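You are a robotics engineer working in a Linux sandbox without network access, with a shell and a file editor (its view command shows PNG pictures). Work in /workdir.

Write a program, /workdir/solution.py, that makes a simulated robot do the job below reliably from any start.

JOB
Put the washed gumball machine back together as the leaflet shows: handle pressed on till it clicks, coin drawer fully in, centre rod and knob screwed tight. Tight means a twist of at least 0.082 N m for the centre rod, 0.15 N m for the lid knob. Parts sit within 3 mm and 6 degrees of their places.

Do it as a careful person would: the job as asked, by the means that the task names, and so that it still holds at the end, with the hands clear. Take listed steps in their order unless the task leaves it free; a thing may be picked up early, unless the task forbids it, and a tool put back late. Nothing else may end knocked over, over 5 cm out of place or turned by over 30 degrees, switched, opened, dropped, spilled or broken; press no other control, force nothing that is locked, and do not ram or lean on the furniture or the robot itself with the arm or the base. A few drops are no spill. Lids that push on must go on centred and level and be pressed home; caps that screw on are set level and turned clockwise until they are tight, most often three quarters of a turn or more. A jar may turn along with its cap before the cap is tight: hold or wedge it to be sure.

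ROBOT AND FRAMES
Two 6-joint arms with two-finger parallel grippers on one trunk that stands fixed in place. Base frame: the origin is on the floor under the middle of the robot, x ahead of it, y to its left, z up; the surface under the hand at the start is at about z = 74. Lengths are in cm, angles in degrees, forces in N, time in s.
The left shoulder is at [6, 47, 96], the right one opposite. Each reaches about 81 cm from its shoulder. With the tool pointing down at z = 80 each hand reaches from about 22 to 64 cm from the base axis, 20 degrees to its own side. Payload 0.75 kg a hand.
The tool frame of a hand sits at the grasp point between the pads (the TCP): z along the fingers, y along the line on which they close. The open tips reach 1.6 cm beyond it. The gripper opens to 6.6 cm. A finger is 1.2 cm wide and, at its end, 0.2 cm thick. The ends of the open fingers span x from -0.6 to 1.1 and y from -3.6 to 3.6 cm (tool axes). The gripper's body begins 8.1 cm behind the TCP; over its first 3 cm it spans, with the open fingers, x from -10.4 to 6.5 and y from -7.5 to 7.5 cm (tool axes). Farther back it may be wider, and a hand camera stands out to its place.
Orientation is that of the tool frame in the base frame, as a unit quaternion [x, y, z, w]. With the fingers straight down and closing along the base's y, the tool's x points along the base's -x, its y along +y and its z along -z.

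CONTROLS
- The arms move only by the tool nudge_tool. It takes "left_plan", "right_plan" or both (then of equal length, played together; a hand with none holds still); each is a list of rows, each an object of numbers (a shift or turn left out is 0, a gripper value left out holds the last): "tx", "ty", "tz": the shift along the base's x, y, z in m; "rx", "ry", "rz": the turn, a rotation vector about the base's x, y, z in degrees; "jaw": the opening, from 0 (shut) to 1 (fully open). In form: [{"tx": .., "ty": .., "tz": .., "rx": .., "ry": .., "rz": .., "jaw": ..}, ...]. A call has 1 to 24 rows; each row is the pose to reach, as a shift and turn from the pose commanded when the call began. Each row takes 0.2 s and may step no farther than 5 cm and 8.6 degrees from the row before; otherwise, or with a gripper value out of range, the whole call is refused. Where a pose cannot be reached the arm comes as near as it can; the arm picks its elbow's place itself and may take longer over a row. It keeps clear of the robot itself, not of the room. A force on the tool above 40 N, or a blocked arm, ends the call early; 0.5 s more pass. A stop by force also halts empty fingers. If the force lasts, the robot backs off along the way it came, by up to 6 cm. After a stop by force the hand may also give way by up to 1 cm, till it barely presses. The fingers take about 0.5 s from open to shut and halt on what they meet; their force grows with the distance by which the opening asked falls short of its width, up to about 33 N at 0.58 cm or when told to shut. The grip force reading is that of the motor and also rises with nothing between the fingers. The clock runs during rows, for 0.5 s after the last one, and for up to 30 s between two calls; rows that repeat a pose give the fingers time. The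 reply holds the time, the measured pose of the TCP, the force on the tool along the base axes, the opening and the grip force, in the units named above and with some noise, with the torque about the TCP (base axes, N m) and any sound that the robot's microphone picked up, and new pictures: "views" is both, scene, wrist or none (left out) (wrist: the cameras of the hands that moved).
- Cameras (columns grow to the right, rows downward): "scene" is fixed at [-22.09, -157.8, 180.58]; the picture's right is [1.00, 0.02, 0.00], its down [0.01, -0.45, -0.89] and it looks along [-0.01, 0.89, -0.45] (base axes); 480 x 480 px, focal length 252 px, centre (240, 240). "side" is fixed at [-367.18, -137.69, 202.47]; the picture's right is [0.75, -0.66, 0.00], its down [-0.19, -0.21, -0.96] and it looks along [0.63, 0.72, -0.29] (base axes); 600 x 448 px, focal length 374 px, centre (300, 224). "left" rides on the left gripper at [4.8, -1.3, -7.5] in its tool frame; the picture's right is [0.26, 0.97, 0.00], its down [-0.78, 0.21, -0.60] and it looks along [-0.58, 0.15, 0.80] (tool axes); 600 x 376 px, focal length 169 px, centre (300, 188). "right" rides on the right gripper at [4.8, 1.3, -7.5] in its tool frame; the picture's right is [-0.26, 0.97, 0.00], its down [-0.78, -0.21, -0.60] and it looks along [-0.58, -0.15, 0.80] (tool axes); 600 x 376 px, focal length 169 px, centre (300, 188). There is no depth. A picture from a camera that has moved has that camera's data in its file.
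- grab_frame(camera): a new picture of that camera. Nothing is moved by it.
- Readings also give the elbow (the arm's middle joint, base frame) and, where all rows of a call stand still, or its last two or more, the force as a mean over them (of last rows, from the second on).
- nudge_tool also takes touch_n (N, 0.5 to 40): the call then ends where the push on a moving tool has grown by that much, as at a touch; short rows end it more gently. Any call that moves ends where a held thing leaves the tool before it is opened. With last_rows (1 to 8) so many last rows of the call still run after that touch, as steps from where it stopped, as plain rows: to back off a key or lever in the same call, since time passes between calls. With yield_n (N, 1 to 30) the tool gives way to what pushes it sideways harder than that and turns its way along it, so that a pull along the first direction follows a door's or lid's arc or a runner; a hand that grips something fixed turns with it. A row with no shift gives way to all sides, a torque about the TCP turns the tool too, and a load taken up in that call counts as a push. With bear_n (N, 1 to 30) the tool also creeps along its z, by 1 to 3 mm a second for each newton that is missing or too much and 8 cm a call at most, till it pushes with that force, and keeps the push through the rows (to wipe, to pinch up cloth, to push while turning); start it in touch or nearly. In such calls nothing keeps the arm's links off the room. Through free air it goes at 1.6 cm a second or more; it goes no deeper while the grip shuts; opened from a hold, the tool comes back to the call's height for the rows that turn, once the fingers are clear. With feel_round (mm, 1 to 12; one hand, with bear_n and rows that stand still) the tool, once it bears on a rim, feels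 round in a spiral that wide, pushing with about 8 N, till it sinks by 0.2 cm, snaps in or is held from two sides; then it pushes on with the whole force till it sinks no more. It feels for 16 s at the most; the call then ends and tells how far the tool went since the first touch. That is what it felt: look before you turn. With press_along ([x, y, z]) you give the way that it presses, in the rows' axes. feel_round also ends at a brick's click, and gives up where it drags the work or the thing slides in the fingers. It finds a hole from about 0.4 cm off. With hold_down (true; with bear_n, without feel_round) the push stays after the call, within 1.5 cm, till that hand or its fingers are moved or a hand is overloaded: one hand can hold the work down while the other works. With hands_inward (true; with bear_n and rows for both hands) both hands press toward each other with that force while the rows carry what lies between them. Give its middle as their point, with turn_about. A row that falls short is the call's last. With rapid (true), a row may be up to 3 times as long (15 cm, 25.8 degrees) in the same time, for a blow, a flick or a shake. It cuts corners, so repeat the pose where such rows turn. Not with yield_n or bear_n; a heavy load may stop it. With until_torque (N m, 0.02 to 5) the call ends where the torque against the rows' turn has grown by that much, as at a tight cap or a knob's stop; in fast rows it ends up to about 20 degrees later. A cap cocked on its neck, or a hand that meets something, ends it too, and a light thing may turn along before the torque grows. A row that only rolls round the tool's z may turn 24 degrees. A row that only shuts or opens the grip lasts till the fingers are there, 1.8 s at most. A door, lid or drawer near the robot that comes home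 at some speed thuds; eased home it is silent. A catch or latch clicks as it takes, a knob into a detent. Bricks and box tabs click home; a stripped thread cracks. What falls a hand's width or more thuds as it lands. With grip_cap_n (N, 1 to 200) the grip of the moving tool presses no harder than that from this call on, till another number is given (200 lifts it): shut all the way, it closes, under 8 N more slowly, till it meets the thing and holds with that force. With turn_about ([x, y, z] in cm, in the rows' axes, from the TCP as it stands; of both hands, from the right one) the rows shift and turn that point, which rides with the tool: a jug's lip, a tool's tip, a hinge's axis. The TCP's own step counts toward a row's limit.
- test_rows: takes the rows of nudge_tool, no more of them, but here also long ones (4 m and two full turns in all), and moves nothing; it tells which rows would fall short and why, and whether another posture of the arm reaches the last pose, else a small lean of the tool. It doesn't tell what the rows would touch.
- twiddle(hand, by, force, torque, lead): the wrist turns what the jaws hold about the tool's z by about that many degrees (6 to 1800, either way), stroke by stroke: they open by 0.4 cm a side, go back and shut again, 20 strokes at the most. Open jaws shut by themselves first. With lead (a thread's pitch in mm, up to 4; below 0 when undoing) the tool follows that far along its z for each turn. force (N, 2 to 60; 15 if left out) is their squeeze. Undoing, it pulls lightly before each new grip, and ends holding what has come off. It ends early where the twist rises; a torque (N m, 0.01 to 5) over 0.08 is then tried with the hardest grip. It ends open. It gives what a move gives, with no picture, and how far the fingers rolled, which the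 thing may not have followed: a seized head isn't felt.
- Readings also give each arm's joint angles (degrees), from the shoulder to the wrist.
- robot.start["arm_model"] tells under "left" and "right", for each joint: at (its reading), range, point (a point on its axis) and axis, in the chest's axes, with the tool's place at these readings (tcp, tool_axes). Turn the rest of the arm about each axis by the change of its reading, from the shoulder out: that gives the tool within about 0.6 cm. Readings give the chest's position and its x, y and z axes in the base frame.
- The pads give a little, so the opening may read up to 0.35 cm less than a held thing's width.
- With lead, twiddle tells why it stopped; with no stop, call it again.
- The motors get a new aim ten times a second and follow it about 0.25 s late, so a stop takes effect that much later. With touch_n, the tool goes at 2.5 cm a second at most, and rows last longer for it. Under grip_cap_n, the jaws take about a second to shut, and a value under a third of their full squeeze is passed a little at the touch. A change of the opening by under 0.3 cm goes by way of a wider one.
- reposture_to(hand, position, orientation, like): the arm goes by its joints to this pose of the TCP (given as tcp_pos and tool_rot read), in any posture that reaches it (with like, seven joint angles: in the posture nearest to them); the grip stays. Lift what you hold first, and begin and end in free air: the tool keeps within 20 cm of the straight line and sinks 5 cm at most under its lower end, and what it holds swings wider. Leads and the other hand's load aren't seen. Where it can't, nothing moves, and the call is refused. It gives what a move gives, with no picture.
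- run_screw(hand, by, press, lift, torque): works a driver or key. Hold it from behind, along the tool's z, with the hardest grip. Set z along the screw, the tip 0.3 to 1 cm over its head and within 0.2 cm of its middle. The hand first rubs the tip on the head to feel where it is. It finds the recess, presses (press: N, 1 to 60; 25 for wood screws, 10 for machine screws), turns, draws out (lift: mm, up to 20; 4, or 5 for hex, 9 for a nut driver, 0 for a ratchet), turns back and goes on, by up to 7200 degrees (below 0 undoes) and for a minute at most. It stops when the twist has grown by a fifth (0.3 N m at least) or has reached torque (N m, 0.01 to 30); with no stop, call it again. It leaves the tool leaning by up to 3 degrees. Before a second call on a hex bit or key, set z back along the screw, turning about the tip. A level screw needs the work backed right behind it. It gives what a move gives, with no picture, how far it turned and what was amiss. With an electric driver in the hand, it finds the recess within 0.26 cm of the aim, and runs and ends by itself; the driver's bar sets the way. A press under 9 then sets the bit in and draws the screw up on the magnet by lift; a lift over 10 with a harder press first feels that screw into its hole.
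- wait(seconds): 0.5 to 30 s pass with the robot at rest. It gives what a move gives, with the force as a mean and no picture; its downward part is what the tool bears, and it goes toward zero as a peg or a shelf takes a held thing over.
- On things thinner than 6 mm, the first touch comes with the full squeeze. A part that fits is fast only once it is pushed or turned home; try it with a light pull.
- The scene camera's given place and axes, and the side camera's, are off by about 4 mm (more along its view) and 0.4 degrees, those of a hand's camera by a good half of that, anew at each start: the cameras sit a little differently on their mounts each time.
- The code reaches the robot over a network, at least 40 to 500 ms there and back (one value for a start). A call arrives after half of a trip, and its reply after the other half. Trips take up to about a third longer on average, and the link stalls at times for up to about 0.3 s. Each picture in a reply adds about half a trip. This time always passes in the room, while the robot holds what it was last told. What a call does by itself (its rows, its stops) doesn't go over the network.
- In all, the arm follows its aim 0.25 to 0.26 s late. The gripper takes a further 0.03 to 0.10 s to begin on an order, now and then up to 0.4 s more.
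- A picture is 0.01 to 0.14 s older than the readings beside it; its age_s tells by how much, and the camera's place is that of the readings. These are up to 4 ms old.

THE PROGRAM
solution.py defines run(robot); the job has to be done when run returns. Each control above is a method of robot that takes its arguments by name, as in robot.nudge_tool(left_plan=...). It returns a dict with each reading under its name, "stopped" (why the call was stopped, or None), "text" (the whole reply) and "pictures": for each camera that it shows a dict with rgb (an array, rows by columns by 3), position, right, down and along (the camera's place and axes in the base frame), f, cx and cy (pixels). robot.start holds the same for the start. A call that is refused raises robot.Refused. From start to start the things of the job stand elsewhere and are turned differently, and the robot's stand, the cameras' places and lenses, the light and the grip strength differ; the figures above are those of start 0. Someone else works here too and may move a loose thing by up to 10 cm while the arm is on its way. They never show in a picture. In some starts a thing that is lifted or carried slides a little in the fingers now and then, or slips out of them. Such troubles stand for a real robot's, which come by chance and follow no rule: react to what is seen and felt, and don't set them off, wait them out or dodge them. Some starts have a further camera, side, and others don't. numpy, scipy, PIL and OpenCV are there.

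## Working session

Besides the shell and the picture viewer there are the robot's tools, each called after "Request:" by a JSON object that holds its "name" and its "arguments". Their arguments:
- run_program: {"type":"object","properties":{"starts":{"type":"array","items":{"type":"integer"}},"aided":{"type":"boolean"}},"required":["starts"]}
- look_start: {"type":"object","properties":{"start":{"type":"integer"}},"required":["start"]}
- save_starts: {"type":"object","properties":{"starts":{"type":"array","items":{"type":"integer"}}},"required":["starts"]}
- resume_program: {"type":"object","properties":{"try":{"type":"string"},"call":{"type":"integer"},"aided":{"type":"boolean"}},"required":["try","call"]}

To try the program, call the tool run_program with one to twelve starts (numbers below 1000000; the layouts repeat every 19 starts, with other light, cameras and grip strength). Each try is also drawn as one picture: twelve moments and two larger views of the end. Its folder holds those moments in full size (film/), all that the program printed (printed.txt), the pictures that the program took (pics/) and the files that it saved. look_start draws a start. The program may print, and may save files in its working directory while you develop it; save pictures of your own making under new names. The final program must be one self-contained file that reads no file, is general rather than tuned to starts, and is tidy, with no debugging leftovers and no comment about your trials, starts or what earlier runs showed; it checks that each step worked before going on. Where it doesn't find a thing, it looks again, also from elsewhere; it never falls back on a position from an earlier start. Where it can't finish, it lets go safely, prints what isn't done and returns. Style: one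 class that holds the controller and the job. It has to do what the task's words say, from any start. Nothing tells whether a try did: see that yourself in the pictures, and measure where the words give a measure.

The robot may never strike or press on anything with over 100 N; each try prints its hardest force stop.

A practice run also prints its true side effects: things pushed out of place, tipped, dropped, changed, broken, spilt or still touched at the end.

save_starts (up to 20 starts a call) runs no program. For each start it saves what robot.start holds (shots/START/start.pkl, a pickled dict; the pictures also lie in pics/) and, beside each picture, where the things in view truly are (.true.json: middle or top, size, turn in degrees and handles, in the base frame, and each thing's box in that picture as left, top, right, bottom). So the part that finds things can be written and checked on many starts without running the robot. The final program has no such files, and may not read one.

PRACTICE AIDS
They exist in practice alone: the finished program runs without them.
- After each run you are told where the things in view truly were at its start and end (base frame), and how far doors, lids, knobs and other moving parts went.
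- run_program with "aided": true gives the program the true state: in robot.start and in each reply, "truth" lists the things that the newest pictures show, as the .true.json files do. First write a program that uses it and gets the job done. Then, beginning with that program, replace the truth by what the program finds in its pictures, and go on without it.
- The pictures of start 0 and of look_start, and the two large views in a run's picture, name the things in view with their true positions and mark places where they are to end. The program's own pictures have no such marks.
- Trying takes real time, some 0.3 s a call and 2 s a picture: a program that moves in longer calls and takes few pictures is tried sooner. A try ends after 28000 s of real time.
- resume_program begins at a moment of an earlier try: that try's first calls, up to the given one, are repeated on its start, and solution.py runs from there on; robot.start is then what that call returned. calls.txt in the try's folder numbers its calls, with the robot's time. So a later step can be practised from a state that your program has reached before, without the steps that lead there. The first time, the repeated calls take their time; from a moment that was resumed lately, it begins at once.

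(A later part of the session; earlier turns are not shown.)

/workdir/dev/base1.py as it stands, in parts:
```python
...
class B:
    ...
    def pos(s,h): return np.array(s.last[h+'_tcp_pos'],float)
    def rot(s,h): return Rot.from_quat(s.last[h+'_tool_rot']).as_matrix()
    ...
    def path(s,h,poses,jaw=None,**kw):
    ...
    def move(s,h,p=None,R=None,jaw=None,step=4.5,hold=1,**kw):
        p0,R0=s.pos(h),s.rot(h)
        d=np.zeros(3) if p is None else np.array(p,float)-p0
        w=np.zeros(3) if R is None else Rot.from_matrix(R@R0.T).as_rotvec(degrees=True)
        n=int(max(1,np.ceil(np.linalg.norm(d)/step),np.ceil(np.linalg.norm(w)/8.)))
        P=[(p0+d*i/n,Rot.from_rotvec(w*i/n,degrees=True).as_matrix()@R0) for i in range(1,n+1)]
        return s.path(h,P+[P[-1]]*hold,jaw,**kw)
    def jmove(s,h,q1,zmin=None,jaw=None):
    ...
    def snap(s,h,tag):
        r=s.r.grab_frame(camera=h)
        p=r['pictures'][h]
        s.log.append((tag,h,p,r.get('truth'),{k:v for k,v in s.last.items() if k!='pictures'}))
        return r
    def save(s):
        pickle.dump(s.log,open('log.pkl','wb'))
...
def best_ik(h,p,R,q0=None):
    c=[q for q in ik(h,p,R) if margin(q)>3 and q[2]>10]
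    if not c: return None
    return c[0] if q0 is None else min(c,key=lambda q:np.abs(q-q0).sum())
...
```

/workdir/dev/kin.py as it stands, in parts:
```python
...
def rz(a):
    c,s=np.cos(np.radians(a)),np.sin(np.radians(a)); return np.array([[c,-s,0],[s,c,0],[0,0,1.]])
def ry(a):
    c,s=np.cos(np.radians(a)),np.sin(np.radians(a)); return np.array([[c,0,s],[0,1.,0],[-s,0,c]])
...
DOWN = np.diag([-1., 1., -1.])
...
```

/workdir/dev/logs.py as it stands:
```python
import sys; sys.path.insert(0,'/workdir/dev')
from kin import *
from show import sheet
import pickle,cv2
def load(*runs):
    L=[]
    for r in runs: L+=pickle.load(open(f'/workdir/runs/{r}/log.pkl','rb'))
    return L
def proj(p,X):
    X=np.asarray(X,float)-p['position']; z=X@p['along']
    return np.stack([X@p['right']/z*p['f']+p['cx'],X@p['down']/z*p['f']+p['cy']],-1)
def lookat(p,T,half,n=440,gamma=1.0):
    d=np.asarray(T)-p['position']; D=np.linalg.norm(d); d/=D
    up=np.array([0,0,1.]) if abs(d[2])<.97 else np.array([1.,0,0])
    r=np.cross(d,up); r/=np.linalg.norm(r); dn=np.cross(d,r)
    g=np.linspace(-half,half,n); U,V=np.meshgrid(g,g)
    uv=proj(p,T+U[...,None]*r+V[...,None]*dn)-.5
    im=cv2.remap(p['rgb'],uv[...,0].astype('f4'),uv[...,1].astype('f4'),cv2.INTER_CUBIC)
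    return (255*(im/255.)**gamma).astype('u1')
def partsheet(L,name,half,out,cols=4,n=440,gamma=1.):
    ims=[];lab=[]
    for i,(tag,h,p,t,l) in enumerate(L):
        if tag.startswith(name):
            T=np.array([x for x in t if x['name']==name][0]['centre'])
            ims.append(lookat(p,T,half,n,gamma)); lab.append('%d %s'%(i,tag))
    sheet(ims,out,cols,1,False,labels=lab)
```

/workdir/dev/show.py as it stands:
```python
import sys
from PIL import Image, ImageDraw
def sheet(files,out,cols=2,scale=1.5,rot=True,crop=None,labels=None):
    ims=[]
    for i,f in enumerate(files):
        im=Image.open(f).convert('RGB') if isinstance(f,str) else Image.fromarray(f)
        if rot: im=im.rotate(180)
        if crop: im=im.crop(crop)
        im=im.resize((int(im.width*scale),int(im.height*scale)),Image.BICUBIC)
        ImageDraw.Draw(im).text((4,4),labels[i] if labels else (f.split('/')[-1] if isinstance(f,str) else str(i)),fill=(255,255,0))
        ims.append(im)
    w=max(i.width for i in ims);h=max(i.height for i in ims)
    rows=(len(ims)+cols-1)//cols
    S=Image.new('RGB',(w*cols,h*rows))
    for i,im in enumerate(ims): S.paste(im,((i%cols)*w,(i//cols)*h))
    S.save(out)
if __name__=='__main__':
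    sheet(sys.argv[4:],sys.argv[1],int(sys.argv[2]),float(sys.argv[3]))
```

View /tmp/a.png

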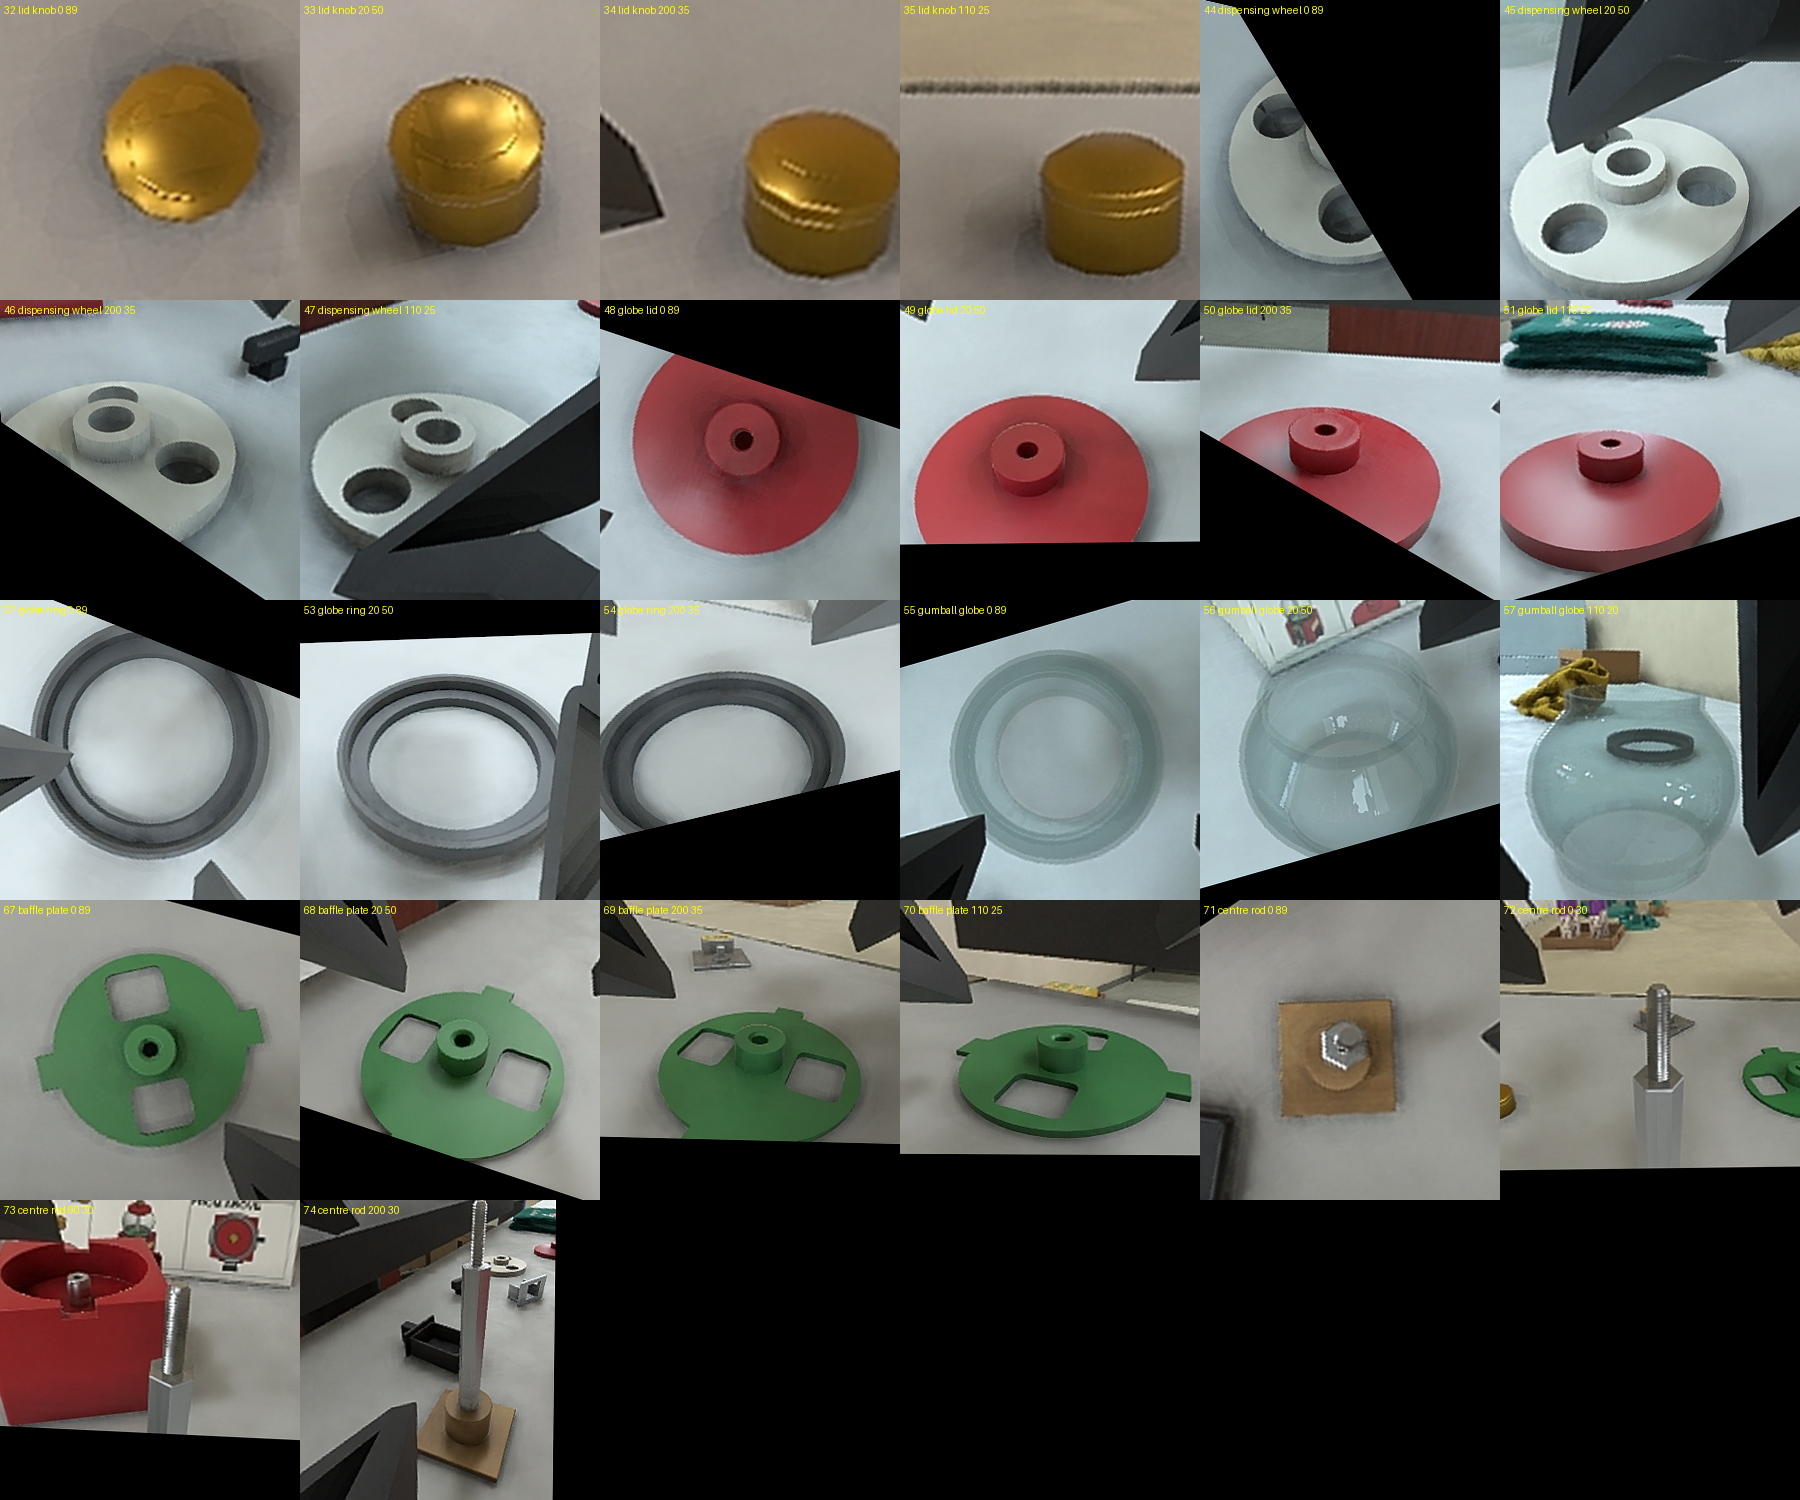

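```bash
cd /workdir; cat dev/kin.py dev/base1.py > solution.py; cat >> solution.py <<'EOF'

def run(robot):
    b=B(robot)
    np.set_printoptions(precision=2,suppress=True,linewidth=200)
    b.move('left',b.pos('left')*[1,1,0]+[0,0,102]); b.move('left',[36,20,100],DOWN)
    b.move('right',[36,-12,97],DOWN)
    R=rz(-90)@ry(-50)@DOWN
    b.move('left',[36,6,102],R)
    for a in (0,45,90,135,180,-45,-90):
        q=best_ik('right',np.array([36,-12,97.]),rz(a)@DOWN,b.q('right'))
        b.jmove('right',q)
        b.snap('left','grip %d'%a)
    b.move('right',R=rz(0)@DOWN)
    b.move('right',jaw=0,hold=4); b.snap('left','grip shut')
    b.move('right',R=rz(90)@DOWN); b.snap('left','grip shut 90')
    b.move('left',[36,22,100],DOWN)
    b.move('right',[30,-38,82],DOWN,hold=3)
    b.move('left',[28,25,82],DOWN,hold=3)
    for h in ('right','left'):
      for j in (0,.15,.3,.45,.6,.8,1):
        b.move(h,jaw=j,hold=5); b.snap(h,'jaw %.2f'%j); print(h,j,b.last[h+'_finger_gap'],b.last[h+'_grasp_force'])
    h='right'
    b.move(h,[36,-30,90],DOWN,hold=3)
    for ax in ('tx','ty','tz'):
        p0=b.pos(h); R0=b.rot(h); tot=0
        for d in [1]*8+[-1]*12+[1]*4:
            tot+=d
            b.last=robot.nudge_tool(right_plan=[{ax:d*.001}]*2)
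            print(ax,tot,(b.pos(h)-p0)*10,Rot.from_matrix(b.rot(h)@R0.T).as_rotvec(degrees=True),b.last['right_contact_force'],b.last['right_moment'],b.last['time_s'])
    b.save()
EOF
```

```text
(no output)
```

Request:
{"name": "run_program", "arguments": {"starts": [17], "aided": true}}

```text
start 17: the program ran to its end; ended at 166 s after 128 calls; force stops 0; side effects: none; picture: runs/006_start17/film.png
truly, at the start (base frame, cm): gumball machine body middle [67.2, -11.8, 78.5], turned 47.0 degrees; coin drawer middle [61.9, -47.8, 75.3], turned 180.0 degrees; gumball chute middle [52.5, -19.6, 75.7], turned 118.0 degrees; coin plate middle [34.3, -26.5, 74.8], turned -156.0 degrees; dispensing wheel middle [46.8, 5.7, 75.0], turned 75.0 degrees; baffle plate middle [48.0, -34.2, 74.7], turned 24.0 degrees; globe ring middle [54.1, 28.2, 74.8], turned 111.0 degrees; gumball globe middle [61.9, 8.9, 79.0], turned -103.0 degrees; globe lid middle [35.8, 22.0, 75.1], turned -46.0 degrees; turning handle middle [45.9, -18.3, 75.2], turned 36.0 degrees; centre rod middle [61.2, -35.0, 81.9], turned -72.0 degrees; lid knob middle [32.9, -4.6, 74.9], turned 26.0 degrees; rod rest middle [61.2, -35.0, 75.5], turned -72.0 degrees
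truly, at the end (base frame, cm): gumball machine body middle [67.2, -11.8, 78.5], turned 47.0 degrees; coin drawer middle [61.9, -47.8, 75.3], turned 180.0 degrees; gumball chute middle [52.5, -19.6, 75.7], turned 118.0 degrees; coin plate middle [34.3, -26.5, 74.8], turned -156.0 degrees; dispensing wheel middle [46.8, 5.7, 75.0], turned 75.0 degrees; baffle plate middle [48.0, -34.2, 74.7], turned 24.0 degrees; globe ring middle [54.1, 28.2, 74.8], turned 111.0 degrees; gumball globe middle [61.9, 8.9, 79.0], turned -103.0 degrees; globe lid middle [35.8, 22.0, 75.1], turned -46.0 degrees; centre rod middle [61.2, -35.0, 81.9], turned -72.0 degrees; rod rest middle [61.2, -35.0, 75.5], turned -72.0 degrees; folded teal t-shirt middle [42.0, 53.2, 75.0], turned -91.0 degrees; folded teal t-shirt middle [42.1, 54.0, 77.1], turned -89.0 degrees
0.34 -0.34 -0.  ] [8.6, 5.0, 1.7] [-0.09, 0.1, 0.0] 133.9
ty -4 [ 4.1 -1.7  2.2] [ 0.34 -0.23 -0.  ] [9.7, 6.6, 1.7] [-0.18, 0.23, -0.03] 135.0
ty -3 [ 3.9 -1.8  2. ] [ 0.34 -0.23 -0.  ] [5.2, 3.7, 0.5] [-0.13, 0.24, 0.01] 136.2
ty -2 [ 3.5 -1.7  2.1] [ 0.34 -0.23 -0.  ] [6.5, 2.2, 0.1] [-0.18, 0.22, 0.02] 137.2
ty -1 [ 3.4 -1.7  2. ] [ 0.34 -0.23 -0.  ] [5.0, 2.2, 0.9] [-0.12, 0.19, 0.04] 138.4
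ty 0 [ 3.  -0.5  2.1] [ 0.34 -0.23 -0.  ] [1.9, -0.2, 0.0] [-0.13, 0.17, 0.04] 139.5
tz 1 [0.  0.1 0.1] [0. 0. 0.] [2.0, 0.5, -2.4] [0.02, -0.09, 0.03] 140.6
tz 2 [-0.1  0.1  0.2] [-0.   -0.11  0.  ] [-0.2, -0.1, -4.0] [0.16, -0.32, 0.04] 141.7
tz 3 [-1.1  0.   0.3] [-0.23  0.12 -0.11] [-1.9, -2.0, -5.6] [0.18, -0.34, 0.06] 142.8
tz 4 [-1.6 -0.1  0.6] [-0.23  0.23 -0.11] [-0.1, -2.6, -6.6] [0.2, -0.34, 0.01] 143.9
tz 5 [-1.6 -0.1  0.9] [-0.23  0.23  0.  ] [-0.5, -0.4, -5.8] [0.2, -0.35, 0.05] 145.1
tz 6 [-2.1  0.   1.1] [-0.34  0.34  0.  ] [-1.1, -0.7, -7.1] [0.17, -0.37, 0.05] 146.2
tz 7 [-2.5 -0.2  1.6] [-0.46  0.57  0.  ] [-3.9, -2.3, -7.9] [0.15, -0.35, 0.0] 147.3
tz 8 [-2.5 -0.4  2.3] [-0.46  0.57  0.  ] [-3.0, -2.2, -8.0] [0.17, -0.36, -0.02] 148.4
tz 7 [-2.2 -0.2  2.7] [-0.46  0.46  0.  ] [0.5, -0.5, -5.7] [0.02, -0.17, 0.04] 149.5
tz 6 [-1.8  0.2  2.8] [-0.23  0.46  0.  ] [-0.5, -0.5, -4.0] [-0.06, 0.04, 0.04] 150.6
tz 5 [-1.7  0.3  2.9] [-0.23  0.46  0.  ] [3.8, 1.1, -2.1] [-0.18, 0.28, 0.03] 151.7
tz 4 [-0.9  0.7  3. ] [-0.23  0.12  0.  ] [4.4, 2.0, -0.6] [-0.19, 0.36, -0.01] 152.8
tz 3 [-0.4  1.   2.9] [-0.11  0.11  0.  ] [4.2, 2.9, 0.5] [-0.21, 0.33, 0.0] 153.9
tz 2 [-0.4  0.9  2.9] [-0.11  0.11  0.  ] [4.0, 0.9, 0.0] [-0.15, 0.34, 0.03] 155.1
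tz 1 [0.  1.3 2.9] [-0.   -0.11  0.  ] [5.0, 1.8, 2.7] [-0.17, 0.34, 0.07] 156.2
tz 0 [0.4 1.6 2.7] [ 0.11 -0.34 -0.  ] [6.1, 4.1, 3.2] [-0.23, 0.35, -0.01] 157.3
tz -1 [0.8 1.9 2.5] [ 0.23 -0.46 -0.  ] [4.7, 2.9, 2.8] [-0.2, 0.32, 0.02] 158.4
tz -2 [1.4 2.2 2.2] [ 0.34 -0.69 -0.  ] [6.3, 2.5, 4.1] [-0.21, 0.31, 0.04] 159.6
tz -3 [1.6 2.3 1.8] [ 0.34 -0.8  -0.  ] [4.4, 3.3, 5.1] [-0.2, 0.36, 0.05] 160.7
tz -4 [1.  2.  1.2] [ 0.34 -0.69 -0.  ] [5.1, 3.5, 4.4] [-0.2, 0.34, 0.03] 161.8
tz -3 [0.8 1.9 0.9] [ 0.34 -0.69 -0.  ] [3.8, 3.4, 4.5] [-0.18, 0.28, 0.03] 162.9
tz -2 [0.6 1.8 0.8] [ 0.34 -0.69 -0.  ] [-0.8, 0.1, -0.1] [0.17, -0.3, 0.0] 164.0
tz -1 [0.4 1.7 0.6] [ 0.23 -0.57 -0.  ] [-0.6, -0.8, -1.5] [0.18, -0.33, -0.01] 165.1
tz 0 [-0.3  1.4  0.9] [ 0.11 -0.34 -0.  ] [-2.8, -2.2, -3.1] [0.16, -0.34, 0.02] 166.2
```

```bash
cd /workdir; head -62 runs/006_start17/printed.txt | cut -c1-110 | awk 'NR<=14 || NR%2==0'; python3 -c "
import sys; sys.path.insert(0,'dev')
from logs import *
L=load('006_start17')
ims=[lookat(p,np.array(l['right_tcp_pos'])+[0,0,9],16,380,.45) for tag,h,p,t,l in L[:9]]
sheet(ims,'/tmp/a.png',5,1,False,labels=[x[0] for x in L[:9]])
sheet([(255*(L[i][2]['rgb']/255.)**.55).astype('u1') for i in (9,11,15,16,18,22)],'/tmp/b.png',3,1,False)
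"
```

```text
right 0 0.0 19.8
right 0.15 1.0 0.0
right 0.3 1.97 0.1
right 0.45 2.98 0.1
right 0.6 3.99 0.1
right 0.8 5.28 0.1
right 1 6.59 0.1
left 0 0.0 19.3
left 0.15 0.99 0.1
left 0.3 2.01 0.1
left 0.45 3.0 0.1
left 0.6 4.0 0.1
left 0.8 5.3 0.1
left 1 6.62 0.0
tx 2 [1.2 0.7 0.2] [0. 0. 0.] [-11.5, -7.0, -2.2] [0.09, -0.38, 0.12] 88.3
tx 4 [ 2.2  1.2 -0.2] [-0.    0.11  0.11] [-11.4, -6.4, -2.3] [0.15, -0.35, 0.03] 90.6
tx 6 [ 4.1  1.3 -0.8] [-0.    0.11  0.11] [-12.2, -7.5, -2.8] [0.1, -0.36, 0.03] 92.8
tx 8 [ 5.7  1.6 -0.3] [-0.    0.11  0.11] [-11.7, -5.0, -1.9] [0.1, -0.38, 0.04] 95.0
tx 6 [5.9 1.8 0.1] [-0.    0.11  0.11] [-2.0, -1.3, 1.2] [-0.02, -0.1, 0.05] 97.2
tx 4 [ 5.7  1.9 -0.1] [-0.    0.11  0.11] [1.1, -0.7, 2.3] [-0.05, -0.03, 0.07] 99.5
tx 2 [ 4.8  2.  -0.8] [-0.11  0.23  0.11] [7.1, 2.8, 2.1] [-0.1, 0.04, 0.06] 101.7
tx 0 [ 1.5  1.5 -3. ] [-0.34  0.8   0.  ] [9.2, 5.3, 1.2] [-0.21, 0.34, 0.05] 103.9
tx -2 [-0.1  1.5 -4.3] [-0.46  0.8  -0.  ] [9.2, 4.4, 0.4] [-0.16, 0.19, 0.04] 106.1
tx -4 [-3.   1.3 -6. ] [-0.57  1.15 -0.  ] [12.6, 6.3, -0.8] [-0.21, 0.28, 0.05] 108.3
tx -2 [-3.2  1.3 -6. ] [-0.57  1.15 -0.  ] [2.6, 1.5, -3.1] [-0.09, 0.16, 0.02] 110.6
tx 0 [-2.7  1.1 -5.6] [-0.57  1.03 -0.  ] [-2.5, -0.9, -4.5] [0.02, -0.09, -0.01] 112.8
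ty 2 [0.5 0.7 0.4] [ 0.11 -0.11 -0.  ] [-5.7, -4.5, -3.6] [-0.04, -0.05, 0.01] 115.0
ty 4 [0.8 2.2 1.1] [ 0.23 -0.12 -0.  ] [-8.3, -5.0, -4.1] [-0.04, -0.02, 0.04] 117.3
ty 6 [1.2 4.9 2.4] [ 0.34 -0.34 -0.  ] [-7.8, -5.8, -3.5] [0.21, -0.3, 0.05] 119.5
ty 8 [1.7 7.  3.6] [ 0.46 -0.57 -0.  ] [-8.2, -6.4, -2.5] [0.13, -0.25, 0.04] 121.7
ty 6 [2.1 7.4 4. ] [ 0.46 -0.69 -0.  ] [-5.5, -2.1, -1.6] [0.12, -0.28, 0.01] 123.9
ty 4 [2.7 6.3 3.9] [ 0.46 -0.69 -0.  ] [-0.7, 0.3, -1.7] [0.1, -0.22, -0.05] 126.2
ty 2 [3.5 4.5 3.9] [ 0.46 -0.69 -0.  ] [5.2, 4.6, 1.2] [0.03, -0.11, -0.03] 128.4
ty 0 [4.2 2.2 3.9] [ 0.46 -0.57 -0.  ] [6.5, 4.3, 0.5] [-0.07, 0.03, 0.02] 130.6
ty -2 [3.9 0.2 2.9] [ 0.34 -0.34 -0.  ] [8.9, 6.6, 2.0] [-0.2, 0.33, -0.03] 132.8
ty -4 [ 4.1 -1.7  2.2] [ 0.34 -0.23 -0.  ] [9.7, 6.6, 1.7] [-0.18, 0.23, -0.03] 135.0
ty -2 [ 3.5 -1.7  2.1] [ 0.34 -0.23 -0.  ] [6.5, 2.2, 0.1] [-0.18, 0.22, 0.02] 137.2
ty 0 [ 3.  -0.5  2.1] [ 0.34 -0.23 -0.  ] [1.9, -0.2, 0.0] [-0.13, 0.17, 0.04] 139.5
```

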